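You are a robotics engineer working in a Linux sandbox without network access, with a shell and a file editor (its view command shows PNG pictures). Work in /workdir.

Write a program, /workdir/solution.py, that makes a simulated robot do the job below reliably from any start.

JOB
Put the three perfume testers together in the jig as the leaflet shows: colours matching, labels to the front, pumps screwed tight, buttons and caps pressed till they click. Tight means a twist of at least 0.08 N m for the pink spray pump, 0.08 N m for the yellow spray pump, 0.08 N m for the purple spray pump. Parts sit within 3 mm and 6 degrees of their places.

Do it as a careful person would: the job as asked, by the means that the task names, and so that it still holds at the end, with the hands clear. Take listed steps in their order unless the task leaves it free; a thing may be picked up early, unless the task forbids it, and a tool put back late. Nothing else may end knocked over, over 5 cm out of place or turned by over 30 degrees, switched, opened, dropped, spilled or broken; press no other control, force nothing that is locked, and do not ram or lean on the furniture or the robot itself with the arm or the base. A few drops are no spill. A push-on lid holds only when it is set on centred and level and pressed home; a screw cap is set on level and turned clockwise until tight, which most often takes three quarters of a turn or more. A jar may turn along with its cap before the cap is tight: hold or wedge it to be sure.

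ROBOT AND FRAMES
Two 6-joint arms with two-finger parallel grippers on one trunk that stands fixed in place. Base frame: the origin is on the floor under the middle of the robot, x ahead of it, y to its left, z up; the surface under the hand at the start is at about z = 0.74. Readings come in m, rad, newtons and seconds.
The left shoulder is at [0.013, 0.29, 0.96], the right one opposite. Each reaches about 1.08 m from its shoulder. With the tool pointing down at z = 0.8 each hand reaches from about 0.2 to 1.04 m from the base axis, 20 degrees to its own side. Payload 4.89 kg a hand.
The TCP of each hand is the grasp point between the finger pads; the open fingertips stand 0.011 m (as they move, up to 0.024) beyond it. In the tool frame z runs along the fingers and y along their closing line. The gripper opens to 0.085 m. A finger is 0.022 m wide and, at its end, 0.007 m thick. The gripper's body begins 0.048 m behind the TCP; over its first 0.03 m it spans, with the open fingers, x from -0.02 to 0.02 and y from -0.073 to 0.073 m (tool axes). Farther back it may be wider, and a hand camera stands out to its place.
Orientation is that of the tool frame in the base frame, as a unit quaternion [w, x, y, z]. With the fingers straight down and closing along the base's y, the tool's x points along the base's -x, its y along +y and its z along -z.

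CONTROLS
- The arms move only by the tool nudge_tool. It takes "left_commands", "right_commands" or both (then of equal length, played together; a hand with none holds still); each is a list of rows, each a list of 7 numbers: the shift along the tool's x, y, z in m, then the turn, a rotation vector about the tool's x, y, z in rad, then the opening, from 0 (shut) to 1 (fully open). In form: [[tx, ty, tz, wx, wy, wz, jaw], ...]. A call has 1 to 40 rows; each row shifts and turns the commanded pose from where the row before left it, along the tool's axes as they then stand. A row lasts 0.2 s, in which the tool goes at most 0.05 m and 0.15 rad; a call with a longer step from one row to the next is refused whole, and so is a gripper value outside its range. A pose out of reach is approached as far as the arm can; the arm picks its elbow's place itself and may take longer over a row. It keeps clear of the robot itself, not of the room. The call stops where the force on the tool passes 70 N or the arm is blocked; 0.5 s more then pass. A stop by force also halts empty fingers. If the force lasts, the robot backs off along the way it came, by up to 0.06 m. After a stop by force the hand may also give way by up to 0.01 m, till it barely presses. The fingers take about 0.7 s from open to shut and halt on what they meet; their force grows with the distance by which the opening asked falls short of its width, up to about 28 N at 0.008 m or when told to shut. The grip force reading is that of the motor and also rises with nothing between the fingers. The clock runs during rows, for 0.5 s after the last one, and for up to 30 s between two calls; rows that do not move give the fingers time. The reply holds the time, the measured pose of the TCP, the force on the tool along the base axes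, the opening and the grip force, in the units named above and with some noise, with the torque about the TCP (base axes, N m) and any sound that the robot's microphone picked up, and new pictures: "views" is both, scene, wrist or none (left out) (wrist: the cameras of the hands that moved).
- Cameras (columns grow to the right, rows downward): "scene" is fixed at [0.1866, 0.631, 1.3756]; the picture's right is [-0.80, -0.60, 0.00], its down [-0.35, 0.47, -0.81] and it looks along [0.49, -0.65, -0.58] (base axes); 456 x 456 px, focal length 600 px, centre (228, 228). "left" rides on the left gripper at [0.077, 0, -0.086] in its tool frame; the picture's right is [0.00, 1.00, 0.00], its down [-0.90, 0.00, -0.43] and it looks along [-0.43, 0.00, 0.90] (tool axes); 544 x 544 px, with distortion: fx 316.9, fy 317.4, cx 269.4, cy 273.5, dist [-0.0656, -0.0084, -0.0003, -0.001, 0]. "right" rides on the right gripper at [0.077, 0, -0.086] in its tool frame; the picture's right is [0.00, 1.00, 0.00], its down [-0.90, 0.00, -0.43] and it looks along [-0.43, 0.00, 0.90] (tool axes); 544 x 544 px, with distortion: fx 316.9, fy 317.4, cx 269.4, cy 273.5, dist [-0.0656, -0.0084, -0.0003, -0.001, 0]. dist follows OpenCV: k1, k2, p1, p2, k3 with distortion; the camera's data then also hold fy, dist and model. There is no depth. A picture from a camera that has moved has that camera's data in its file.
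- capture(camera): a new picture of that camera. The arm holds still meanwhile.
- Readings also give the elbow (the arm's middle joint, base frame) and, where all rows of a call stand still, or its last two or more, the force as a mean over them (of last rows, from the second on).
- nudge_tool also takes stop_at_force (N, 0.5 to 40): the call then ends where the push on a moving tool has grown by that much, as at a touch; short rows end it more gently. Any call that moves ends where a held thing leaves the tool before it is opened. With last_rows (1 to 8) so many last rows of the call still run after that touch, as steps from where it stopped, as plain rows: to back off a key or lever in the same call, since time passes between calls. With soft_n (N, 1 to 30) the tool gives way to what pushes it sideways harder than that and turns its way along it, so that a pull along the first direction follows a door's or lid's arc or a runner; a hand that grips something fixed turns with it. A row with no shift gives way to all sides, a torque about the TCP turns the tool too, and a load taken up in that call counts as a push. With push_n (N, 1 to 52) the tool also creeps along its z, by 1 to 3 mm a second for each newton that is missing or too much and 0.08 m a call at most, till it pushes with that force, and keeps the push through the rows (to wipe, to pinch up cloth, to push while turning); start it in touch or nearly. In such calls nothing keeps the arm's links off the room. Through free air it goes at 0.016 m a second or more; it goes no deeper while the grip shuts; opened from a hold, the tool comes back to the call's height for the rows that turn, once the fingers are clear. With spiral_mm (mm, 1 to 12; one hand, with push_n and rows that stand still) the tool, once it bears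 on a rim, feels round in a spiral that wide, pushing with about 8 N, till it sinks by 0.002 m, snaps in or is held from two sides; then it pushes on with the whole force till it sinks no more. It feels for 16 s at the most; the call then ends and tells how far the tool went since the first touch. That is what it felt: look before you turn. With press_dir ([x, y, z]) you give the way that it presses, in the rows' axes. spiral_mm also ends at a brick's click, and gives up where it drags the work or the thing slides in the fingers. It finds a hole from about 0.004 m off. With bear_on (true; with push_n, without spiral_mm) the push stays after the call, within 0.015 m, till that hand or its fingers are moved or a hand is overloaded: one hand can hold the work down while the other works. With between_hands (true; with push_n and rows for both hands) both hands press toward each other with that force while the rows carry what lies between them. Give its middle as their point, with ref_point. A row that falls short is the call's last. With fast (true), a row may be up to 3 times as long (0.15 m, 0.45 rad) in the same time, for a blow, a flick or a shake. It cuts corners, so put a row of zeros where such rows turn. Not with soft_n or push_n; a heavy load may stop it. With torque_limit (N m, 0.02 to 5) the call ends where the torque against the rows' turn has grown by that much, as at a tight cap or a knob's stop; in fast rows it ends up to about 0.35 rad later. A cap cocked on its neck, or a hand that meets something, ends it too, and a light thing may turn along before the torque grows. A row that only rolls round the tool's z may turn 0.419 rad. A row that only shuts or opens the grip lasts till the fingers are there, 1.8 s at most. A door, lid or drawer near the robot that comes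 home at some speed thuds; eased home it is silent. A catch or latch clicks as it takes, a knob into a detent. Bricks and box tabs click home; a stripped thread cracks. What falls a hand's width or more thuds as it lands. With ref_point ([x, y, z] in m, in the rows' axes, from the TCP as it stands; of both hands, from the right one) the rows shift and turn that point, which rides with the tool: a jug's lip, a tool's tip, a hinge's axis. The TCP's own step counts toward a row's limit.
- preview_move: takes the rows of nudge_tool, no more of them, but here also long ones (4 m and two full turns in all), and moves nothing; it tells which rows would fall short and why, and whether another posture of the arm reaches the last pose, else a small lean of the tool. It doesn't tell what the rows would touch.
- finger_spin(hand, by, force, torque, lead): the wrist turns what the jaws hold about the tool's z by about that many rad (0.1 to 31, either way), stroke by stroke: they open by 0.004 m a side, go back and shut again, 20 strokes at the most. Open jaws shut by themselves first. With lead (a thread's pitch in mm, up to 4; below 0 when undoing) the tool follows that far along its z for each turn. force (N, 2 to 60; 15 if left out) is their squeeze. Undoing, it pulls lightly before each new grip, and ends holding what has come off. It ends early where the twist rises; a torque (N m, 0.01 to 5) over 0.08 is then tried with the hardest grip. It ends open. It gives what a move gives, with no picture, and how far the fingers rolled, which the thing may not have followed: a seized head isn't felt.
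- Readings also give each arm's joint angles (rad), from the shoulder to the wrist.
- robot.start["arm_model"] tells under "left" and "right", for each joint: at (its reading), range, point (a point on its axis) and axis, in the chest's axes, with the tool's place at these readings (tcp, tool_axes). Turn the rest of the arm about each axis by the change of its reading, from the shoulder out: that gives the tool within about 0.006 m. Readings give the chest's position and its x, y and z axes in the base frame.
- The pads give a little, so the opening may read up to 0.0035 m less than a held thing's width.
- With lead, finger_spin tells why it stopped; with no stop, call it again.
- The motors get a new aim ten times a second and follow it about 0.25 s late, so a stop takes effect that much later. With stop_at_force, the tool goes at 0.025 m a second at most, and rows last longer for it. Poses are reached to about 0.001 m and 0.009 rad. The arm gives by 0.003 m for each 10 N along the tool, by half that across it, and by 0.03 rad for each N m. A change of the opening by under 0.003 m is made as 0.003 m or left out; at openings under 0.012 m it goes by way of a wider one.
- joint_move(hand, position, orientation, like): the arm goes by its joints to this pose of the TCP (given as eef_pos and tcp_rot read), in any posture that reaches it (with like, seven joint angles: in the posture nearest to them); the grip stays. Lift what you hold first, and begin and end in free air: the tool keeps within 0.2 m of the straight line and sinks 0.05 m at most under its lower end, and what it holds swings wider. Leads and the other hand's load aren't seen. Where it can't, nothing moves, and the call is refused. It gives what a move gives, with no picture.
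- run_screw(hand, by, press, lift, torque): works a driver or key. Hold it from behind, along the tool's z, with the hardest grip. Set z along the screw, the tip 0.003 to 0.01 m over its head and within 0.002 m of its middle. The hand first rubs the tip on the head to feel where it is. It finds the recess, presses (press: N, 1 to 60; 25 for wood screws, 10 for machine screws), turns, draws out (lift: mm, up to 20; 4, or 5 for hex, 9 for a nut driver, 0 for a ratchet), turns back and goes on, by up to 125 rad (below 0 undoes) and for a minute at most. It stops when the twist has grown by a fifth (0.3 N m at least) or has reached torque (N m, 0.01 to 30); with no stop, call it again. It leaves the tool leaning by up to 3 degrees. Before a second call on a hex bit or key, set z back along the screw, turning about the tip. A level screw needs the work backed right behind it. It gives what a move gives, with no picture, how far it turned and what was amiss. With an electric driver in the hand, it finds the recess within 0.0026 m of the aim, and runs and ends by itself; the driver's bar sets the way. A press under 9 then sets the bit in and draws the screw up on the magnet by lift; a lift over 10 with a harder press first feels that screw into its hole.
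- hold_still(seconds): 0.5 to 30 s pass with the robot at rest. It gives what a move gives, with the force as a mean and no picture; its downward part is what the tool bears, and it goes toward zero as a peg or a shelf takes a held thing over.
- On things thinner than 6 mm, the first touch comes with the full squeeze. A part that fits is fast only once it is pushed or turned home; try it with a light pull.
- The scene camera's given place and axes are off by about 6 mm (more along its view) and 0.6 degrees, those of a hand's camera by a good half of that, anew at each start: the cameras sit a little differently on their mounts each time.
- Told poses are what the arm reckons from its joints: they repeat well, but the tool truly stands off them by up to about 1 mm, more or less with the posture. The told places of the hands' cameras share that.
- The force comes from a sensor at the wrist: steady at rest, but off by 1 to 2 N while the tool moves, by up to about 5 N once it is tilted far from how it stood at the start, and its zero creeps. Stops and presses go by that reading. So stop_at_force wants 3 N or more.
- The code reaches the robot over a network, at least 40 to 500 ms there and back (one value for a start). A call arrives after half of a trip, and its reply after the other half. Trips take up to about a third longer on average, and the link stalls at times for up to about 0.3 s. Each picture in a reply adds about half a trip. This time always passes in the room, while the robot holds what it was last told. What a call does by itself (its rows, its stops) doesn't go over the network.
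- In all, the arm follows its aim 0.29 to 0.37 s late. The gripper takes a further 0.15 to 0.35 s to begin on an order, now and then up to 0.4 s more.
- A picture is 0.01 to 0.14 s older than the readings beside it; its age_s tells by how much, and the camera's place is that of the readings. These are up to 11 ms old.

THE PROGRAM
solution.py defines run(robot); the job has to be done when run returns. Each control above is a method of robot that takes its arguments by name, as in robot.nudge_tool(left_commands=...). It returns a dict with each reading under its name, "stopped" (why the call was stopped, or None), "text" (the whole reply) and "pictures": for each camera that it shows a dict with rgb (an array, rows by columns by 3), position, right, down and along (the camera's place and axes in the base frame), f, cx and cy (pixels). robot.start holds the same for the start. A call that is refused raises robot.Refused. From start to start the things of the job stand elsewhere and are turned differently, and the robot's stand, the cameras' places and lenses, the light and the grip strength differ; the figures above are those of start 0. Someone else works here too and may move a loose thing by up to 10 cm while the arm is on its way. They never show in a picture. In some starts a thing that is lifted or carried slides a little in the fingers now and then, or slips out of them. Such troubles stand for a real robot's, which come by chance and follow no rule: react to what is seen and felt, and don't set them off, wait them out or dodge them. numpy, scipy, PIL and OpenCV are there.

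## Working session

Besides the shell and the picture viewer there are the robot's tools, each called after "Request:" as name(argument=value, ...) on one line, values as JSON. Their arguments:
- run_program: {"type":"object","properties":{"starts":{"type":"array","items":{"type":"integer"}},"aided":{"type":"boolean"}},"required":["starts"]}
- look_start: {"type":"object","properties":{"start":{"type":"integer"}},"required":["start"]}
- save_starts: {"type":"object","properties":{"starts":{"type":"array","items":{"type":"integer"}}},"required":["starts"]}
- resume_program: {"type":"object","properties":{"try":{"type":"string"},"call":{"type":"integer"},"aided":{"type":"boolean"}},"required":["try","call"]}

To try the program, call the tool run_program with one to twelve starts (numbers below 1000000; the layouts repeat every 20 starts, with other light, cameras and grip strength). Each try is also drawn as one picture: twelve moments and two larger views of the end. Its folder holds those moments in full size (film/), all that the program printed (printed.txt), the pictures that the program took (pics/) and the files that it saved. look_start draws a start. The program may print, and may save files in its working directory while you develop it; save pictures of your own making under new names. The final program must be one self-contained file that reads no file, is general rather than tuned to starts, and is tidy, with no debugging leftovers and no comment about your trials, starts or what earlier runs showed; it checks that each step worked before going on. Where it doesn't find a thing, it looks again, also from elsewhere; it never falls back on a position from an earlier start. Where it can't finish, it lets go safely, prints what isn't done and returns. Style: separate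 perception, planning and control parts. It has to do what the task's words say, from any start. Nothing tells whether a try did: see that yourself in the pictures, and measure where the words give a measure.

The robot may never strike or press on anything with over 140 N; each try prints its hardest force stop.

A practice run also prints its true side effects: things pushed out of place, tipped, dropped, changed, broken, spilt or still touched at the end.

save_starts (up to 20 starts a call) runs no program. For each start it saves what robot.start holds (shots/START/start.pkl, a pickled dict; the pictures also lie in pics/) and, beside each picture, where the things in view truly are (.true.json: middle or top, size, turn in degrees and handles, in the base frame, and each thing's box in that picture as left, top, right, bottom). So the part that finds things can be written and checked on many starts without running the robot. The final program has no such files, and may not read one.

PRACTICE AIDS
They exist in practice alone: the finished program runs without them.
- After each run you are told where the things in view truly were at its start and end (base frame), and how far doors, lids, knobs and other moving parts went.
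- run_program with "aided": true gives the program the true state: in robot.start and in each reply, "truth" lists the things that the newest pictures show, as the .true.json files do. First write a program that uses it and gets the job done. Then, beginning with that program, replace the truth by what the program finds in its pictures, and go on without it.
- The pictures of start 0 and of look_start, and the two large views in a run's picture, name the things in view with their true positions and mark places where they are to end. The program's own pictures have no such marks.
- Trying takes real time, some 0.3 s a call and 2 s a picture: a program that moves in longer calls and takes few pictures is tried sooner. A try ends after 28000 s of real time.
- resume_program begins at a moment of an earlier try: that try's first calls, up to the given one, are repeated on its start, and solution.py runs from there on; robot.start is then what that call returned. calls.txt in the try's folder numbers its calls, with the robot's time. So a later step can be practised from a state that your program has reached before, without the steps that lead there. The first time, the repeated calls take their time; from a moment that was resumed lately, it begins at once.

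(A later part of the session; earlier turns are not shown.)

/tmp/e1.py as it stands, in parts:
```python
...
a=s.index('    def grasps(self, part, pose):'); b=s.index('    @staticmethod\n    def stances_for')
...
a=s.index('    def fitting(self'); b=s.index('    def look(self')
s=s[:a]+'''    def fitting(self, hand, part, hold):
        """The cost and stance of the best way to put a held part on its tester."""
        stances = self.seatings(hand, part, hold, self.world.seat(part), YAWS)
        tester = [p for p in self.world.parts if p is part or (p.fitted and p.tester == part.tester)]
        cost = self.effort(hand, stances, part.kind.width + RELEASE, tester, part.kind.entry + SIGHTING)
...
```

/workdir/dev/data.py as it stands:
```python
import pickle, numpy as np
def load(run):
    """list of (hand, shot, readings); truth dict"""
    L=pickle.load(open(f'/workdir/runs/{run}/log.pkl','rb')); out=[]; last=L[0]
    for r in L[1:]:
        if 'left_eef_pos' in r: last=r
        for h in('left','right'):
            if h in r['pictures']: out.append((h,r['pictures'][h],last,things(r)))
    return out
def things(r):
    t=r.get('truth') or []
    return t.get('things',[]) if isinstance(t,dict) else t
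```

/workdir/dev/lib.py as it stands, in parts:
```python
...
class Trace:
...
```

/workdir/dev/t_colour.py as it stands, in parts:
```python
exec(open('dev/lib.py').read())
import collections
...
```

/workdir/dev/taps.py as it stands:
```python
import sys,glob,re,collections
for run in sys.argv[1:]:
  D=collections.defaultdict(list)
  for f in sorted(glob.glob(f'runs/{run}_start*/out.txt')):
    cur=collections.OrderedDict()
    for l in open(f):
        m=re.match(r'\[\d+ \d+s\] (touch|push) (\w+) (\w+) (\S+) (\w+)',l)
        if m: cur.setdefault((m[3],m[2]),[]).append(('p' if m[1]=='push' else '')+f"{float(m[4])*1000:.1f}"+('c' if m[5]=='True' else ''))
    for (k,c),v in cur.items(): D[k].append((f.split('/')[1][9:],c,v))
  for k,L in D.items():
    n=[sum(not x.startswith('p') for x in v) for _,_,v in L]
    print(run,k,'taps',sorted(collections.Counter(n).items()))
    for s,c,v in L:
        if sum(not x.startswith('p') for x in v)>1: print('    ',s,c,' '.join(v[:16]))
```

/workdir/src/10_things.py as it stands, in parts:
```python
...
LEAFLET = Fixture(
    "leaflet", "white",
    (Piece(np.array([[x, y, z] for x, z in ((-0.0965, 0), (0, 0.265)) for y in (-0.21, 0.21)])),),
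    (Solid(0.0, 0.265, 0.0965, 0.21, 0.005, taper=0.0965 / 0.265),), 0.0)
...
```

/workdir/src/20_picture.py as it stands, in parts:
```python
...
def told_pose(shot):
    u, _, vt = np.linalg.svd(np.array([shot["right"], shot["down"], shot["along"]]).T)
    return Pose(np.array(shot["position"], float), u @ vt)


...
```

```bash
cd /workdir && for s in 35 36 37 38 39; do echo "== $s"; sed -n '/DROPPED/,$p' runs/016_start$s/out.txt | grep "DROPPED\|refound\|grasp\|spin\|>>" | grep -v "slipped\|Not done" | sed -e 's/ of the / /; s/ tester//' | cut -c1-130; done; python3 dev/taps.py 016
```

```text
== 35
[174 258s] DROPPED pump pink 0.025 [([0.762, -0.047, 0.752], 90, -53.0, array([0.059, 0.003, 0.012]))]
[183 273s] refound pink pump err [0.4 0.4 0.5] tilt 90/90 dyaw -89
[183 273s] >> pump pink: no grasp reaches it
[192 291s] refound pink pump err [0.6 0.7 0.5] tilt 90/90 dyaw -90
[192 291s] >> pump pink: no grasp reaches it
[201 308s] refound pink pump err [0.7 0.6 0.5] tilt 90/90 dyaw -90
[201 308s] >> pump pink: no grasp reaches it
[210 325s] refound pink pump err [0.6 0.6 0.5] tilt 90/90 dyaw -90
[210 325s] >> pump pink: no grasp reaches it
[210 325s] >> FAILED the pump pink could not be fitted
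[210 325s] grasp yellow pump right [ 0.696  -0.0991  0.8285  0.2618  0.    ] 0.045 True
[228 348s] DROPPED pump yellow 0.025 [([0.642, -0.14, 0.752], 90, -98.0, array([-0.048, -0.105,  0.012]))]
[237 362s] refound yellow pump err [0.9 0.5 0.5] tilt 90/90 dyaw 90
[237 362s] grasp yellow pump right [ 0.6611 -0.1533  0.7786  1.433  -0.22  ] 0.036 False
[266 410s] refound yellow pump err [0.2 0.1 0.5] tilt 90/90 dyaw 90
[266 410s] grasp yellow pump right [ 0.6575 -0.2388  0.7685  0.0042  0.6   ] 0.045 True
[288 507s]    ! finger_spin ['stopped: the twist at the wrist rose to the torque asked for']
[288 507s] spin yellow pump 12.479 True
[290 509s] grasp purple pump left [ 0.711   0.0157  0.8285 -0.2618  0.    ] 0.045 True
[311 539s] DROPPED pump purple 0.012 [([0.624, 0.324, 0.752], 90, -159.0, array([-0.127,  0.352,  0.012]))]
[320 554s] refound purple pump err [ 0.4 -0.2  0.5] tilt 90/90 dyaw 89
[329 571s] refound purple pump err [ 0.1 -0.7  0.5] tilt 90/90 dyaw 89
[329 571s] grasp purple pump left [ 0.6358  0.2916  0.7672 -1.215   0.79  ] 0.045 True
[351 669s]    ! finger_spin ['stopped: the twist at the wrist rose to the torque asked for']
[351 669s] spin purple pump 12.322 True
== 36
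[173 264s] DROPPED pump pink 0.025 [([0.747, -0.157, 0.812], 77, -88.0, array([0.001, 0.011, 0.072]))]
[182 279s] refound pink pump err [-0.6 -0.8  2.5] tilt 90/77 dyaw -175
[191 296s] refound pink pump err [-0.5 -1.8  2.5] tilt 90/77 dyaw -175
[191 296s] grasp pink pump right [ 0.7429 -0.1287  0.8305  1.6904  0.6   ] 0.045 True
[216 395s]    ! finger_spin ['stopped: the twist at the wrist rose to the torque asked for']
[216 395s] spin pink pump 12.549 True
[218 397s] grasp yellow pump right [ 0.7519 -0.2258  0.8285  0.      0.    ] 0.045 True
[236 420s] DROPPED pump yellow 0.012 [([0.78, -0.289, 0.752], 90, -151.0, array([ 0.023, -0.123,  0.012]))]
[245 435s] refound yellow pump err [-0.1 -0.4  0.5] tilt 90/90 dyaw 90
[254 453s] refound yellow pump err [-0.1 -1.   0.5] tilt 90/90 dyaw 90
[254 453s] grasp yellow pump right [ 0.7963 -0.3196  0.7672 -1.0643  0.79  ] 0.045 True
[280 554s]    ! finger_spin ['stopped: the twist at the wrist rose to the torque asked for']
[280 554s] spin yellow pump 12.549 True
[282 557s] grasp purple pump right [ 0.7424 -0.1102  0.8285  0.2618  0.    ] 0.045 True
[300 579s] DROPPED pump purple 0.025 [([0.701, -0.114, 0.752], 90, 178.0, array([-0.042,  0.057,  0.012]))]
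[309 594s] refound purple pump err [-0.2 -1.   0.5] tilt 90/90 dyaw 90
[309 594s] grasp purple pump right [ 0.6844 -0.1344  0.7757 -0.0361 -0.44  ] 0.036 False
[339 645s] refound purple pump err [ 0.4 -0.7  0.5] tilt 90/90 dyaw 90
[339 645s] grasp purple pump right [ 0.6002 -0.1207  0.7679 -0.0007  0.7   ] 0.045 True
[361 740s]    ! finger_spin ['stopped: the twist at the wrist rose to the torque asked for']
[361 740s] spin purple pump 12.549 True
== 37
[176 230s] DROPPED pump pink 0.045 [([0.593, -0.28, 0.752], 90, 176.0, array([-0.02 , -0.181,  0.012]))]
[185 243s] refound pink pump err [ 0.9 -0.4  0.5] tilt 90/90 dyaw -90
[194 259s] refound pink pump err [ 0.3 -0.8  0.5] tilt 90/90 dyaw -90
[194 259s] grasp pink pump right [ 0.595  -0.2598  0.7665  1.4935  0.    ] 0.045 False
[224 302s] refound pink pump err [ 0.4 -0.4  0.5] tilt 90/90 dyaw -90
[224 302s] grasp pink pump right [ 0.6022 -0.3005  0.7672 -0.0008  0.79  ] 0.045 True
[253 398s]    ! finger_spin ['stopped: the twist at the wrist rose to the torque asked for']
[253 398s] spin pink pump 12.566 True
[255 400s] grasp yellow pump right [ 0.6716 -0.184   0.8285  0.2618  0.    ] 0.045 True
[273 420s] DROPPED pump yellow 0.025 [([0.658, -0.235, 0.752], 90, -106.0, array([ 0.014, -0.109,  0.012]))]
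[282 433s] refound yellow pump err [ 0.3 -0.2  0.5] tilt 90/90 dyaw -90
[282 433s] grasp yellow pump right [ 0.6361 -0.2404  0.7786  1.2963 -0.22  ] 0.036 False
[311 478s] refound yellow pump err [0.4 0.3 0.5] tilt 90/90 dyaw -90
[311 478s] grasp yellow pump right [ 0.6012 -0.2995  0.7672  0.0078  0.79  ] 0.045 True
[340 575s]    ! finger_spin ['stopped: the twist at the wrist rose to the torque asked for']
[340 575s] spin yellow pump 12.566 True
[342 577s] grasp purple pump right [ 0.7298 -0.0831  0.8285  0.2618  0.    ] 0.045 True
[360 596s] DROPPED pump purple 0.006 [([0.78, 0.035, 0.752], 90, 165.0, array([-0.016,  0.186,  0.012]))]
[369 609s] refound purple pump err [0.4 0.3 0.5] tilt 90/90 dyaw 90
[380 630s] refound purple pump err [0.6 0.1 0.5] tilt 90/90 dyaw 90
[380 630s] grasp purple pump right [ 0.7751  0.0148  0.7665 -1.8358  0.    ] 0.045 False
[419 686s] refound purple pump err [0.3 0.4 0.5] tilt 90/90 dyaw 90
[419 686s] grasp purple pump right [ 0.7786 -0.299   0.7685  0.0192  0.6   ] 0.045 True
[441 776s]    ! finger_spin ['stopped: the twist at the wrist rose to the torque asked for']
[441 776s] spin purple pump 12.357 True
== 38
[200 330s] DROPPED pump pink 0.012 [([0.569, -0.235, 0.752], 90, -125.0, array([-0.105,  0.077,  0.012]))]
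[209 346s] refound pink pump err [ 1.4 -0.2  0.5] tilt 90/90 dyaw 90
[218 364s] refound pink pump err [ 1.7 -0.   0.5] tilt 90/90 dyaw 90
[218 364s] grasp pink pump right [ 0.5878 -0.2471  0.7665 -0.6146  0.    ] 0.045 False
[248 416s] refound pink pump err [1.  0.7 0.5] tilt 90/90 dyaw 90
[248 416s] grasp pink pump right [ 0.5419 -0.1795  0.7679 -0.0057  0.7   ] 0.045 True
[270 513s]    ! finger_spin ['stopped: the twist at the wrist rose to the torque asked for']
[270 513s] spin pink pump 12.409 True
[272 515s] grasp yellow pump right [ 0.6893 -0.356   0.8285  0.      0.    ] 0.045 True
[291 541s] DROPPED pump yellow 0.006 [([0.7, -0.23, 0.814], 90, -4.0, array([0.025, 0.066, 0.074]))]
[300 556s] refound yellow pump err [ 1.1 -1.   0.5] tilt 90/90 dyaw -90
[309 574s] refound yellow pump err [ 1.2 -0.5  0.5] tilt 90/90 dyaw -90
[309 574s] grasp yellow pump right [ 0.7153 -0.2517  0.8377 -0.0757  0.44  ] 0.036 False
[339 624s] refound yellow pump err [ 1.8 -0.2  0.5] tilt 90/90 dyaw -91
[339 624s] grasp yellow pump right [ 0.5369 -0.1897  0.7685 -0.5371  0.6   ] 0.045 True
[361 724s]    ! finger_spin ['stopped: the twist at the wrist rose to the torque asked for']
[361 724s] spin yellow pump 12.339 True
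[363 726s] grasp purple pump right [ 0.6758 -0.2408  0.8285  0.      0.    ] 0.045 True
[381 750s] DROPPED pump purple 0.025 [([0.758, -0.286, 0.769], 137, -100.0, array([0.076, 0.004, 0.029]))]
[390 766s] refound purple pump err [  7.5  -1.1 -16.5] tilt 90/137 dyaw -96
[399 784s] refound purple pump None
[399 784s] >> pump purple: it was not found
[408 801s] refound purple pump None
[464 877s] grasp purple pump right [ 0.7472 -0.2821  0.7689 -0.1827  0.44  ] 0.045 False
[467 883s] >> pump purple: it is not where it was
[477 900s] refound purple pump None
[533 977s] grasp purple pump right [ 0.7443 -0.2812  0.7665 -0.1798  0.    ] 0.045 False
[542 991s] >> pump purple: it is not where it was
[552 1008s] refound purple pump None
[608 1084s] grasp purple pump right [ 0.7477 -0.2821  0.7672 -0.5378  0.79  ] 0.045 False
[611 1090s] >> pump purple: it is not where it was
[611 1090s] >> FAILED the pump purple could not be fitted
== 39
[225 286s] DROPPED pump pink 0.045 [([0.51, -0.33, 0.752], 90, 91.0, array([-0.211, -0.029,  0.012]))]
[234 299s] refound pink pump err [0.1 0.6 0.5] tilt 90/90 dyaw -90
[243 315s] refound pink pump err [-0.3  0.5  0.5] tilt 90/90 dyaw -90
[243 315s] grasp pink pump right [ 0.5426 -0.3286  0.7679  0.0255  0.7   ] 0.045 True
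[266 409s]    ! finger_spin ['stopped: the twist at the wrist rose to the torque asked for']
[266 409s] spin pink pump 12.479 True
[268 411s] grasp yellow pump right [ 0.7222 -0.3153  0.8285 -0.      0.    ] 0.045 True
[288 433s] DROPPED pump yellow 0.045 [([0.643, -0.42, 0.752], 90, 68.0, array([-0.099, -0.144,  0.012]))]
[297 447s] refound yellow pump err [0.5 1.3 0.5] tilt 90/90 dyaw 90
[306 462s] refound yellow pump err [0.4 1.1 0.5] tilt 90/90 dyaw 90
[306 462s] grasp yellow pump right [ 0.624  -0.4109  0.7665 -0.3917  0.    ] 0.045 False
[337 513s] refound yellow pump err [-0.4  1.3  0.5] tilt 90/90 dyaw 90
[337 513s] grasp yellow pump right [ 0.5969 -0.3496  0.7685  0.5217  0.6   ] 0.045 True
[359 605s]    ! finger_spin ['stopped: the twist at the wrist rose to the torque asked for']
[359 605s] spin yellow pump 12.479 True
[361 607s] grasp purple pump right [ 0.6986 -0.202   0.8285 -0.      0.    ] 0.045 True
[379 627s] DROPPED pump purple 0.012 [([0.859, -0.273, 0.752], 90, -115.0, array([ 0.142, -0.044,  0.012]))]
[388 640s] refound purple pump err [-0.3  0.5  0.5] tilt 90/90 dyaw -89
[397 656s] refound purple pump err [0.  0.2 0.5] tilt 90/90 dyaw -90
[397 656s] grasp purple pump right [ 0.8314 -0.2601  0.7685  2.7121  0.6   ] 0.045 True
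[419 751s]    ! finger_spin ['stopped: the twist at the wrist rose to the torque asked for']
[419 751s] spin purple pump 12.479 True
016 bottle taps [(1, 15)]
016 pump taps [(1, 13)]
```

```bash
cd /workdir && cat > dev/t_leaflet.py <<'E'
exec(open('dev/lib.py').read())
runs={}
for d in sorted(glob.glob('runs/01[2456]_start*')): runs[int(d.split('start')[1])%20]=os.path.basename(d)
ims=[]
for k in sorted(runs):
    T=Trace(runs[k]); L=T.fix[LEAFLET]
    v,u=np.mgrid[0:1:170j,0:1:252j]; pts=L(np.stack([-0.0965*v,0.21-0.42*u,0.265*(1-v)],-1))
    j=json.load(open(f'runs/{runs[k]}/pics/000_scene.json')) if 'json' in dir() else __import__('json').load(open(f'runs/{runs[k]}/pics/000_scene.json'))
    im=cv2.imread(f'runs/{runs[k]}/pics/000_scene.png'); loc=(pts-j['position'])@np.array([j['right'],j['down'],j['along']]).T
    px=(loc[...,:2]/loc[...,2:]*j['f']+[j['cx'],j['cy']]).astype(np.float32); o=cv2.remap(im,px,None,cv2.INTER_CUBIC)
    cv2.putText(o,str(k),(3,14),0,.5,(0,0,255)); ims.append(o)
cv2.imwrite('v/a.png',np.vstack([np.hstack(ims[i:i+5]) for i in range(0,20,5)]))
E
python3 dev/t_leaflet.py
```

```text
(no output)
```

View /workdir/v/a.png

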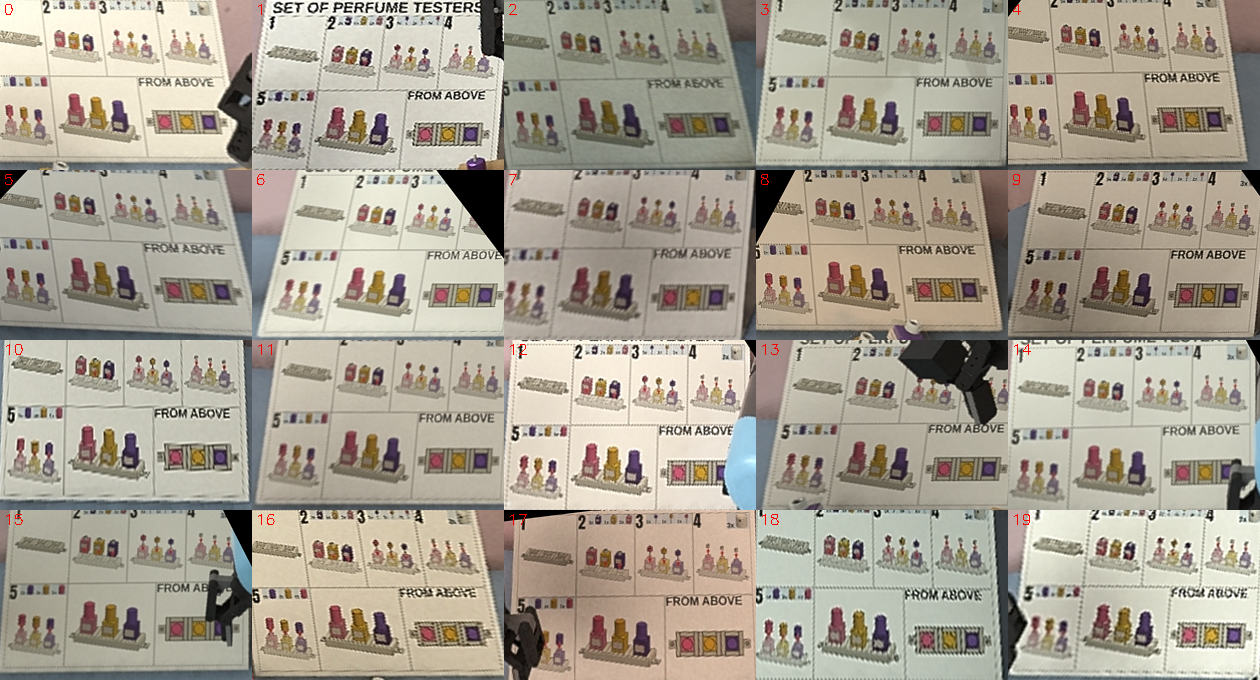

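```bash
cd /workdir && cat build.sh && wc -l src/* && cat src/00_head* src/10_things* src/12_world*
```

```text
#!/bin/bash
# ./build.sh dev  -> solution.py with tracing ; ./build.sh -> clean solution.py (note(...) lines removed)
cd /workdir
if [ "$1" = dev ]; then cat src/*.py dev/trace.py > solution.py; else cat src/*.py | grep -v '^ *note(' > solution.py; fi
python3 -c "import ast;ast.parse(open('solution.py').read())" && wc -l solution.py
  132 src/00_head.py
  187 src/10_things.py
   48 src/12_world.py
  107 src/20_picture.py
  132 src/22_fit.py
  208 src/24_find.py
  325 src/30_plan.py
  186 src/40_control.py
  206 src/45_scout.py
  208 src/50_job.py
 1739 total
"""Assembles three perfume testers in their jig: bottles, pumps, buttons, caps.

Parts of this file: geometry, the things of the job, perception, planning,
control, and the job itself. Lengths are in metres, angles in radians.
"""
from dataclasses import dataclass, replace
from itertools import islice, product

import cv2
import numpy as np
from scipy.spatial.transform import Rotation

# ---------------------------------------------------------------------------
# Geometry
# ---------------------------------------------------------------------------

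X, Y, Z = np.eye(3)
HANDS = ("left", "right")


def turn(vector):
    return Rotation.from_rotvec(vector).as_matrix()


def turn_vector(matrix):
    return Rotation.from_matrix(matrix).as_rotvec()


def norm(vectors):
    return np.linalg.norm(vectors, axis=-1)


def wrap(angle, period=2 * np.pi):
    return (angle + period / 2) % period - period / 2


def heading(vector):
    return np.arctan2(vector[..., 1], vector[..., 0])


def ramp(value, zero, one):
    return np.clip((value - zero) / (one - zero), 0.0, 1.0)


@dataclass(frozen=True, eq=False)
class Pose:
    """A place p and axes R (as columns)."""
    p: np.ndarray
    R: np.ndarray

    def __call__(self, points):
        return points @ self.R.T + self.p

    def __matmul__(self, other):
        return Pose(self(other.p), self.R @ other.R)

    def local(self, points):
        return (points - self.p) @ self.R

    def inverse(self):
        return Pose(-self.p @ self.R, self.R.T)

    def moved(self, shift, rotation=(0.0, 0.0, 0.0)):
        """This pose, shifted and turned about its own place along the outer axes."""
        return Pose(self.p + shift, turn(rotation) @ self.R)

    def turned_about(self, pivot, rotation):
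        return Pose(pivot + turn(rotation) @ (self.p - pivot), turn(rotation) @ self.R)

    @property
    def axis(self):
        return self.R[:, 2]

    @property
    def yaw(self):
        return heading(self.R[:, 0])

    @property
    def stands(self):
        return self.R[2, 2] > 0.7

    @property
    def lies(self):
        return abs(self.R[2, 2]) <= 0.7


def upright(x, y, z, yaw=0.0):
    return Pose(np.array([x, y, z]), turn(yaw * Z))


def tool_axes(yaw, pitch):
    """Fingers down and closing level; pitch swings them toward the camera's side."""
    yaw, pitch = np.broadcast_arrays(yaw, pitch)
    ahead = np.stack([np.cos(yaw), np.sin(yaw), 0 * yaw], -1)
    c, s = np.cos(pitch)[..., None], np.sin(pitch)[..., None]
    return np.stack([s * Z - c * ahead, np.cross(Z, ahead), -s * ahead - c * Z], -1)


def pitch_for(up):
    """The tool's pitch at which a direction in its frame points up."""
    return np.arctan2(up[0], -up[2])


def tool_pose(stance):
    """A stance is the TCP's x, y and z, then the tool's yaw and pitch."""
    return Pose(np.array(stance[:3], float), tool_axes(stance[3], stance[4]))


def raised(stance, height):
    return stance + np.array([0, 0, height, 0, 0])


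def box(half_x, half_y, low, high):
    return np.array([[sx * half_x, sy * half_y, z]
                     for sx in (-1, 1) for sy in (-1, 1) for z in (low, high)])


def circle(radius, z, count=36):
    angle = np.arange(count) * 2 * np.pi / count
    return np.c_[radius * np.cos(angle), radius * np.sin(angle), np.full(count, z)]


def cylinder(radius, low, high):
    return np.r_[circle(radius, low), circle(radius, high)]


def rounded_box(half, corner, low, high):
    arcs = circle(corner, 0.0, 12) @ turn(np.pi / 12 * Z).T
    ring = arcs + np.sign(arcs) * (half - corner)
    return np.r_[ring + low * Z, ring + high * Z]


# ---------------------------------------------------------------------------
# The things of the job, and the gripper
# ---------------------------------------------------------------------------

TABLE = 0.74
COLOURS = ("pink", "yellow", "purple")  # the leaflet's order, from the robot's left


@dataclass(frozen=True, eq=False)
class Piece:
    """A convex piece of one colour, whose outline can be looked for."""
    vertices: np.ndarray
    colour: str = "own"
    veiled_by: str = None  # a colour that may cover a part of it
    edges_above: float = -1.0  # below this height, shade blurs its outline


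@dataclass(frozen=True)
class Solid:
    """An upright prism to keep clear of: a rectangle grown by a radius, maybe tapering."""
    low: float
    high: float
    half_x: float = 0.0
    half_y: float = 0.0
    radius: float = 0.0
    taper: float = 0.0

    def distance(self, points):
        x, y, z = points[..., 0], points[..., 1], points[..., 2]
        x = (abs(x) - self.half_x + self.taper * z) / np.hypot(1, self.taper)
        side = self._corner(x, abs(y) - self.half_y) - self.radius
        return self._corner(side, np.maximum(self.low - z, z - self.high))

    def corners(self):
        points = box(self.half_x + self.radius, self.half_y + self.radius, self.low, self.high)
        return points - np.sign(points) * X * self.taper * points[:, 2:]

    @staticmethod
    def _corner(a, b):
        return np.hypot(np.maximum(a, 0), np.maximum(b, 0)) + np.minimum(np.maximum(a, b), 0)


@dataclass(frozen=True, eq=False)
class Fixture:
    """A thing that is not handled. Its x axis points away from the robot."""
    name: str
    colour: str
    pieces: tuple
    solids: tuple
    plan_height: float  # the height at which it shows its ground plan best


JIG_HEIGHT, POCKET_PITCH, BLOCK_HEIGHT = 0.023, 0.07, 0.062
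JIG = Fixture(
    "jig", "white", (Piece(box(0.0342, 0.1041, 0.0, JIG_HEIGHT), edges_above=JIG_HEIGHT - 1e-4),),
    (Solid(0.0, JIG_HEIGHT, 0.0346, 0.1041), Solid(0.0, 0.007, 0.011, 0.124)), 0.02)
BLOCK = Fixture(
    "pump block", "wood", (Piece(box(0.03, 0.087, 0.0, BLOCK_HEIGHT)),),
    (Solid(0.0, BLOCK_HEIGHT, 0.03, 0.087),), 0.04)
LEAFLET = Fixture(
    "leaflet", "white",
    (Piece(np.array([[x, y, z] for x, z in ((-0.0965, 0), (0, 0.265)) for y in (-0.21, 0.21)])),),
    (Solid(0.0, 0.265, 0.0965, 0.21, 0.005, taper=0.0965 / 0.265),), 0.0)


@dataclass(frozen=True, eq=False)
class Kind:
    """A kind of part. Its z axis is its own; a bottle's label is on its -x face."""
    name: str
    pieces: tuple
    solids: tuple
    width: float
    grip: float  # where on its axis the pads take it
    depth: float  # how far below that the pads end
    seat: float  # height of its origin over the table in the finished tester
    entry: float  # how far above its seat it first meets the tester
    lead_in: float  # from this far above its seat, a slope guides it in
    inside: float  # it can come this near to its seat only by going in
    play: float  # how far off the axis it still goes in
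    push: float  # the force, in newtons, that makes it click, if it does
    swatch: np.ndarray  # points at which it shows its colour truly
    underside: tuple = ()  # pieces that are hidden while it stands

    @property
    def height(self):
        return self.solids[0].high

    @property
    def lowest(self):
        return min(solid.low for solid in self.solids)

    def span(self, hold):
        """How far apart the pads are that hold it so."""
        return self.height if by_ends(hold) else self.width

    def shown(self, pose):
        return self.pieces + (self.underside if pose.lies else ())

    def support(self, pose):
        """The height of what it rests on."""
        return pose.p[2] - (0.0 if pose.stands else self.width / 2 if pose.lies else self.height)


BOTTLE = Kind(
    "bottle",
    (Piece(rounded_box(0.0166, 0.004, 0.008, 0.0507), veiled_by="white"),
     Piece(cylinder(0.0085, 0.06, 0.074), "white")),
    (Solid(0.0, 0.06, 0.02, 0.02), Solid(0.06, 0.074, radius=0.0085)),
    width=0.04, grip=0.045, depth=0.015, swatch=cylinder(0.014, 0.02, 0.048),
    seat=0.008, entry=0.018, lead_in=0.0143, inside=0.0065, play=0.0007, push=0)
PUMP = Kind(
    "pump",
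    (Piece(cylinder(0.0122, 0.0004, 0.0156)), Piece(cylinder(0.0019, 0.0156, 0.0258), "white")),
    (Solid(0.0, 0.016, radius=0.0125), Solid(-0.05, 0.026, radius=0.002)),
    width=0.025, grip=0.009, depth=0.0065, swatch=circle(0.007, 0.0156),
    seat=0.069, entry=0.063, lead_in=0.0, inside=0.0085, play=0.0015, push=0,
    underside=(Piece(cylinder(0.0016, -0.05, -0.012), "white"),))
BUTTON = Kind(
    "button", (Piece(cylinder(0.0074, 0.0002, 0.0133)),), (Solid(0.0, 0.014, radius=0.0075),),
    width=0.015, grip=0.008, depth=0.0055, swatch=circle(0.004, 0.012),
    seat=0.089, entry=0.006, lead_in=0.0, inside=0.004, play=0.001, push=10)
CAP = Kind(
    "cap", (Piece(np.r_[cylinder(0.0165, 0.0007, 0.04), circle(0.015, 0.0413)]),),
    (Solid(0.0, 0.041, radius=0.0165),),
    width=0.033, grip=0.026, depth=0.012, swatch=cylinder(0.01, 0.01, 0.035),
    seat=0.069, entry=0.034, lead_in=0.0145, inside=0.009, play=0.0008, push=16)
KINDS = (BOTTLE, PUMP, BUTTON, CAP)  # the leaflet's order of steps


@dataclass(eq=False)
class Part:
    kind: Kind
    tester: str  # the colour of the tester that it goes into
    pose: Pose = None  # where it rests, or was picked up; None while it is not found
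    lost_at: np.ndarray = None  # where it last was, if it has gone astray
    oriented: bool = False  # its label, or which end is open, has been seen
    fitted: bool = False

    def __str__(self):
        return f"{self.kind.name} of the {self.tester} tester"

    @property
    def colour(self):
        return "white" if self.kind is BUTTON else self.tester

    @property
    def tones(self):
        """The colours that it may seem to have, in shade or where it mirrors the wood."""
        if self.colour == "purple":
            return "purple", "pink"
        return ("yellow", "wood") if self.colour == "yellow" and self.kind is not PUMP else self.colour

    def middle(self, pose=None):
        return (pose or self.pose)(self.kind.pieces[0].vertices.mean(0))

    @property
    def disturbed(self):
        return self.lost_at is not None

    def lose(self, pose=None):
        """Gives up its pose; it is to be looked for anew, near there."""
        self.lost_at, self.pose, self.oriented, self.fitted = self.middle(pose), None, False, False


def by_ends(hold):
    """Whether a part with this pose in the tool's frame has its ends between the pads."""
    return abs(hold.axis[1]) > 0.7


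def finger_reach(gap):
    """How far the fingertips stand beyond the TCP at this opening."""
    return np.interp(gap, [0.025, 0.04, 0.06, 0.085], [0.024, 0.022, 0.0185, 0.011])


def gripper_hulls(gap):
    """Convex hulls in the tool frame that cover the gripper as its camera sees it."""
    tip = finger_reach(gap)
    hulls = [np.r_[box(0.02, 0.02, -0.07, -0.055), box(0.03, 0.04, -0.09, -0.08)]]
    for side in (-Y, Y):
        face = side * gap / 2
        knuckle = box(0.019, 0.016, tip - 0.064, tip - 0.044) + face + side * 0.016
        hulls += [box(0.011, 0.004, tip - 0.038, tip) + face + side * 0.004,
                  np.r_[box(0.009, 0.006, tip - 0.03, tip - 0.008) + face + side * 0.007, knuckle],
                  np.r_[box(0.02, 0.03, -0.09, -0.07) + side * 0.043, knuckle]]
    return hulls


class World:
    """Where the things are, as far as it has been seen."""

    def __init__(self):
        self.fixtures = {}
        self.parts = [Part(kind, colour) for kind in KINDS for colour in COLOURS]

    def part(self, kind, tester):
        return next(p for p in self.parts if p.kind is kind and p.tester == tester)

    def pocket(self, tester, height):
        """The pose at a height over the table on the axis of a tester's pocket."""
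        across = (1 - COLOURS.index(tester)) * POCKET_PITCH
        return self.fixtures[JIG] @ upright(0.0, across, height)

    def seat(self, part):
        return self.pocket(part.tester, part.kind.seat)

    def solids(self, without=()):
        placed = list(self.fixtures.items())
        placed += [(part.kind, part.pose) for part in self.parts if part.pose and part not in without]
        return [(solid, pose) for thing, pose in placed if thing not in without for solid in thing.solids]

    def distance(self, points, without=()):
        """How far points are from the nearest thing on the table."""
        nearest = np.full(points.shape[:-1], np.inf)
        for solid, pose in self.solids(without):
            nearest = np.minimum(nearest, solid.distance(pose.local(points)))
        return nearest

    def look_alikes(self, part):
        """The solids of the other things that show a part's colour; every part shows some white."""
        unlike = [fixture for fixture in self.fixtures if fixture.colour != part.colour]
        unlike += [other for other in self.parts if part.colour not in (other.colour, "white")]
        return self.solids(without=[part] + unlike)

    def has_room(self, part, pose):
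        """Whether a loose part could rest at this pose."""
        middle = part.middle(pose)
        if not (0.27 < middle[0] < 1.2 and abs(middle[1]) < 0.75):
            return False
        if part.kind.support(pose) > TABLE + BLOCK_HEIGHT / 2:
            over_block = self.fixtures[BLOCK].local(middle) * (X + Y)
            if BLOCK.solids[0].distance(over_block) > 0.005:
                return False
        return self.distance(middle, without=(part,)) > 0.2 * part.kind.width
```

```bash
cd /workdir && cat src/20_picture* src/22_fit*
```

```text
# ---------------------------------------------------------------------------
# Perception: pictures and the fit of shapes to them
# ---------------------------------------------------------------------------

def likeness(colour, rgb):
    """How well pixels show a colour, 0 to 1; the table is (1, 1, 1) in rgb."""
    if isinstance(colour, tuple):
        return np.minimum(sum(likeness(tone, rgb) for tone in colour), 1.0)
    log = np.log(rgb)
    red, blue, light = log[..., 0] - log[..., 1], log[..., 2] - log[..., 1], log.mean(-1)
    tint, hue, warmth = np.hypot(red, blue), np.degrees(np.arctan2(blue, red)), red - blue
    if colour == "table":
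        return ramp(tint, 0.2, 0.12) * ramp(warmth + 0.15 * np.maximum(light, 0), 0.14, 0.08)
    if colour == "white":
        return (ramp(warmth + 0.15 * light, 0.08, 0.16) * ramp(tint, 0.4, 0.3)
                * ramp(red + blue, 0.2, 0.1) * ramp(light, -0.8, -0.5))
    if colour == "wood":
        return ramp(tint, 0.3, 0.4) * ramp(blue, -0.85, -0.7) * ramp(hue, -35, -45)
    if colour == "yellow":
        return ramp(blue, -0.45, -0.7) * ramp(hue, -55, -65)
    if colour == "pink":
        return ramp(tint, 0.25, 0.4) * ramp(hue, -35, -25) * ramp(hue, 35, 25)
    return ramp(tint, 0.12, 0.25) * ramp(hue, 25, 35) * ramp(hue, 110, 90)


def told_pose(shot):
    u, _, vt = np.linalg.svd(np.array([shot["right"], shot["down"], shot["along"]]).T)
    return Pose(np.array(shot["position"], float), u @ vt)


class Camera:
    """A hand's camera: its told place on the tool, its true seat there, its colour cast."""

    def __init__(self):
        self.mount, self._mounts = None, []
        self.seat = Pose(np.zeros(3), np.eye(3))
        self.table_tint = None
        self.calibrated = False

    def learn_mount(self, tool, shot):
        mount = tool.inverse() @ told_pose(shot)
        self._mounts.append(np.r_[mount.p, turn_vector(mount.R)])
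        middle = np.median(self._mounts, axis=0)
        self.mount = Pose(middle[:3], turn(middle[3:]))


class Picture:
    """One picture of a hand's camera, with colours relative to the table's."""

    def __init__(self, shot, camera, gap):
        self.camera, self.gap, self.told = camera, gap, told_pose(shot)
        self.tool = self.told @ camera.mount.inverse()
        self.focal = np.array([shot["f"], shot.get("fy", shot["f"])])
        self.middle = np.array([shot["cx"], shot["cy"]])
        self.dist = np.array(shot.get("dist", np.zeros(5)), float)
        self.rgb = self._balanced(shot["rgb"])
        self.refresh()

    def _balanced(self, rgb):
        rgb = cv2.GaussianBlur(rgb.astype(np.float32) + 8, (0, 0), 0.6)
        some = rgb[:2 * len(rgb) // 3:4, ::4].reshape(-1, 3)
        if self.camera.table_tint is None:
            self.camera.table_tint = np.median(some / some[:, 1:2], axis=0)
        some = some / self.camera.table_tint
        table = np.ptp(np.log(some), axis=1) < 0.1
        level = np.median(some[table if table.sum() > 200 else slice(None), 1])
        return rgb / (self.camera.table_tint * level)

    def refresh(self):
        """Takes on the camera's seat as it is now known, and masks the gripper."""
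        self.eye = self.told @ self.camera.seat
        mask = np.zeros(self.rgb.shape[:2], np.uint8)
        for hull in gripper_hulls(self.gap):
            cv2.fillConvexPoly(mask, self.silhouette(self.tool(hull)), 1)
        margin = np.ones((3, 3) if self.camera.calibrated else (21, 21))
        self.clear = 1.0 - cv2.dilate(mask, margin).astype(np.float32)

    def project(self, points):
        local = self.eye.local(points)
        flat = local[..., :2] / np.maximum(local[..., 2:], 0.005)
        x, y = flat[..., 0], flat[..., 1]
        r2 = np.minimum(x * x + y * y, 2.5)
        k1, k2, p1, p2, _ = self.dist
        skew = np.stack([2 * p1 * x * y + p2 * (r2 + 2 * x * x),
                         p1 * (r2 + 2 * y * y) + 2 * p2 * x * y], -1)
        bent = flat * (1 + k1 * r2 + k2 * r2 * r2)[..., None] + skew * (r2 < 2.5)[..., None]
        return bent * self.focal + self.middle

    def silhouette(self, vertices):
        return cv2.convexHull(self.project(vertices).astype(np.int32))

    def at_height(self, pixel, z):
        """The point at height z that a pixel shows."""
        matrix = np.eye(3)
        matrix[[0, 1], [0, 1]], matrix[:2, 2] = self.focal, self.middle
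        flat = cv2.undistortPoints(np.array([[pixel]], float), matrix, self.dist)[0, 0]
        ray = self.eye.R @ np.append(flat, 1.0)
        return self.eye.p + ray * (z - self.eye.p[2]) / min(ray[2], -1e-3)

    def sample(self, pixels):
        """Colours at these pixels, and whether the camera has a clear view there."""
        grid = np.clip(pixels, -50, 5000).astype(np.float32).reshape(len(pixels), -1, 2)
        rgb = cv2.remap(self.rgb, grid, None, cv2.INTER_LINEAR, borderMode=cv2.BORDER_REPLICATE)
        clear = cv2.remap(self.clear, grid, None, cv2.INTER_LINEAR) > 0.99
        return rgb.reshape(pixels.shape[:-1] + (3,)), clear.reshape(pixels.shape[:-1])


@dataclass
class Edges:
    """Points on a piece's outline, and how far outward the picture shows an edge."""
    picture: Picture
    points: np.ndarray
    normals: np.ndarray
    offsets: np.ndarray
    seen: np.ndarray
    found: np.ndarray
    merged: np.ndarray  # the same colour goes on outside the outline

    def rates(self, shifts, rotations, pivot):
        """Pixels that the found points go outward for one unit of each motion."""
        points = self.points[self.found, None]
        steps = shifts + np.cross(rotations, points - pivot)
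        flow = self.picture.project(points + 0.01 * steps) - self.picture.project(points)
        return 100 * (flow * self.normals[self.found, None]).sum(-1)


def outline(picture, vertices):
    """Evenly spread points on the outline of a convex body, with outward normals."""
    pixels = picture.project(vertices)
    first = cv2.convexHull(pixels.astype(np.float32), returnPoints=False)[:, 0]
    second = np.roll(first, -1)
    sides = pixels[second] - pixels[first]
    lengths = norm(sides) + 1e-9
    ends = np.cumsum(lengths)
    count = int(np.clip(ends[-1] / 3, 16, 160))
    along = (np.arange(count) + 0.5) * ends[-1] / count
    i = np.searchsorted(ends, along)
    share = ((ends[i] - along) / lengths[i])[:, None]
    points = vertices[first[i]] * share + vertices[second[i]] * (1 - share)
    return points, np.c_[sides[i, 1], -sides[i, 0]] / lengths[i, None]


def find_edges(picture, piece, colour, pose, reach):
    """Looks across a piece's outline, up to reach pixels, for where its colour ends."""
    points, normals = outline(picture, pose(piece.vertices))
    across = np.arange(-reach - 3.0, reach + 3.1, 0.5)
    rgb, clear = picture.sample(picture.project(points)[:, None] + normals[:, None] * across[:, None])

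    def beside(values, first):
        count = len(across) - 12
        return sum(values[:, first + k:first + k + count] for k in range(3)) / 3

    own = likeness(colour if piece.colour == "own" else piece.colour, rgb)
    step = beside(own, 0) - beside(own, 10)
    usable = beside(clear * 1.0, 0) + beside(clear * 1.0, 10) > 1.9
    if piece.veiled_by:
        usable &= beside(likeness(piece.veiled_by, rgb) * (rgb.mean(-1) > 1.05), 10) < 0.5
    hue = rgb - 0.7 * rgb.mean(-1, keepdims=True)
    slope = norm(hue[:, 4:] - hue[:, :-4])
    nearness = np.exp(-0.5 * (across[6:-6] / reach) ** 2)
    best = (usable * ramp(step, 0.1, 0.5) * slope[:, 4:-4] * nearness).argmax(1)
    rows = np.arange(len(points))
    around = slope[rows[:, None], best[:, None] + 4 + np.arange(-2, 3)]
    around = np.maximum(around - 0.7 * around.max(1, keepdims=True), 0.0) + 1e-9
    offsets = across[best + 6] + around @ np.arange(-1.0, 1.1, 0.5) / around.sum(1)
    seen = usable[:, usable.shape[1] // 2] & (pose.local(points)[:, 2] > piece.edges_above)
    found = seen & usable[rows, best] & (step[rows, best] > 0.3)
    return Edges(picture, points, normals, offsets, seen, found, seen & ~found & (own.mean(1) > 0.8))


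def robust_step(rates, offsets, so_far, reach):
    """The motion that brings outlines onto edges, held back by a unit prior."""
    step = np.zeros(len(so_far))
    for scale in np.maximum(reach * np.array([1.0, 0.5, 0.3, 0.2]), 0.5):
        weighted = rates.T / (1 + ((offsets - rates @ step) / scale) ** 2)
        step = np.linalg.solve(weighted @ rates + np.eye(len(step)), weighted @ offsets - so_far)
    return step


def motions(shifts=(), rotations=()):
    """The ways a thing may move in a fit, each as large as is to be expected."""
    none = np.zeros(3)
    return (np.array([*shifts, *[none for _ in rotations]]),
            np.array([*[none for _ in shifts], *rotations]))


ON_TABLE = motions([0.01 * X, 0.01 * Y], [0.3 * Z])


def fit(pictures, pieces, colour, pose, freedom=ON_TABLE, reaches=(8, 5, 3, 2), pivot=None):
    """Moves a pose until the pieces' outlines lie on the edges in the pictures."""
    shifts, rotations = freedom
    pivot = pose.p if pivot is None else pivot
    start, amounts = pose, np.zeros(len(shifts))
    for reach in reaches:
        edges = [find_edges(picture, piece, colour, pose, reach)
                 for picture in pictures for piece in pieces]
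        rates = np.concatenate([e.rates(shifts, rotations, pivot + amounts @ shifts) for e in edges])
        amounts = amounts + robust_step(
            rates, np.concatenate([e.offsets[e.found] for e in edges]), amounts, reach)
        pose = start.turned_about(pivot, amounts @ rotations).moved(amounts @ shifts)
    return pose


def agreement(pictures, pieces, colour, pose, within=1.5, lenient=False):
    """How much of the outlines is in view, in pictures, and the share of it on edges.

    If lenient, stretches in front of a like colour count as out of view.
    """
    seen, met = np.zeros((2, len(pieces)))
    for picture in pictures:
        for i, piece in enumerate(pieces):
            edges = find_edges(picture, piece, colour, pose, 3)
            if np.ptp(picture.project(edges.points), axis=0).max() > 12:
                seen[i] += edges.seen.mean() - lenient * edges.merged.mean()
                met[i] += (edges.found & (abs(edges.offsets) < within)).mean()
    return seen.max(), met.sum() / max(seen.sum(), 1e-9)


def calibrate(camera, pictures, jig):
    """Finds a camera's true seat, and the jig, from pictures at several wrist rolls."""
    seat_shifts, seat_rotations = motions(0.003 * np.eye(3), 0.005 * np.eye(3))
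    jig_shifts, jig_rotations = ON_TABLE
    start, amounts = jig, np.zeros(9)
    for reach in (14, 8, 4, 2, 2):
        rates, offsets = [], []
        for picture in pictures:
            edges, eye = find_edges(picture, JIG.pieces[0], JIG.colour, jig, reach), picture.eye
            rates.append(np.c_[edges.rates(jig_shifts, jig_rotations, jig.p),
                               -edges.rates(seat_shifts @ eye.R.T, seat_rotations @ eye.R.T, eye.p)])
            offsets.append(edges.offsets[edges.found])
        amounts = amounts + robust_step(np.concatenate(rates), np.concatenate(offsets), amounts, reach)
        jig = start.moved(amounts[:3] @ jig_shifts, amounts[:3] @ jig_rotations)
        camera.seat = Pose(amounts[3:] @ seat_shifts, turn(amounts[3:] @ seat_rotations))
        for picture in pictures:
            picture.refresh()
    return jig
```

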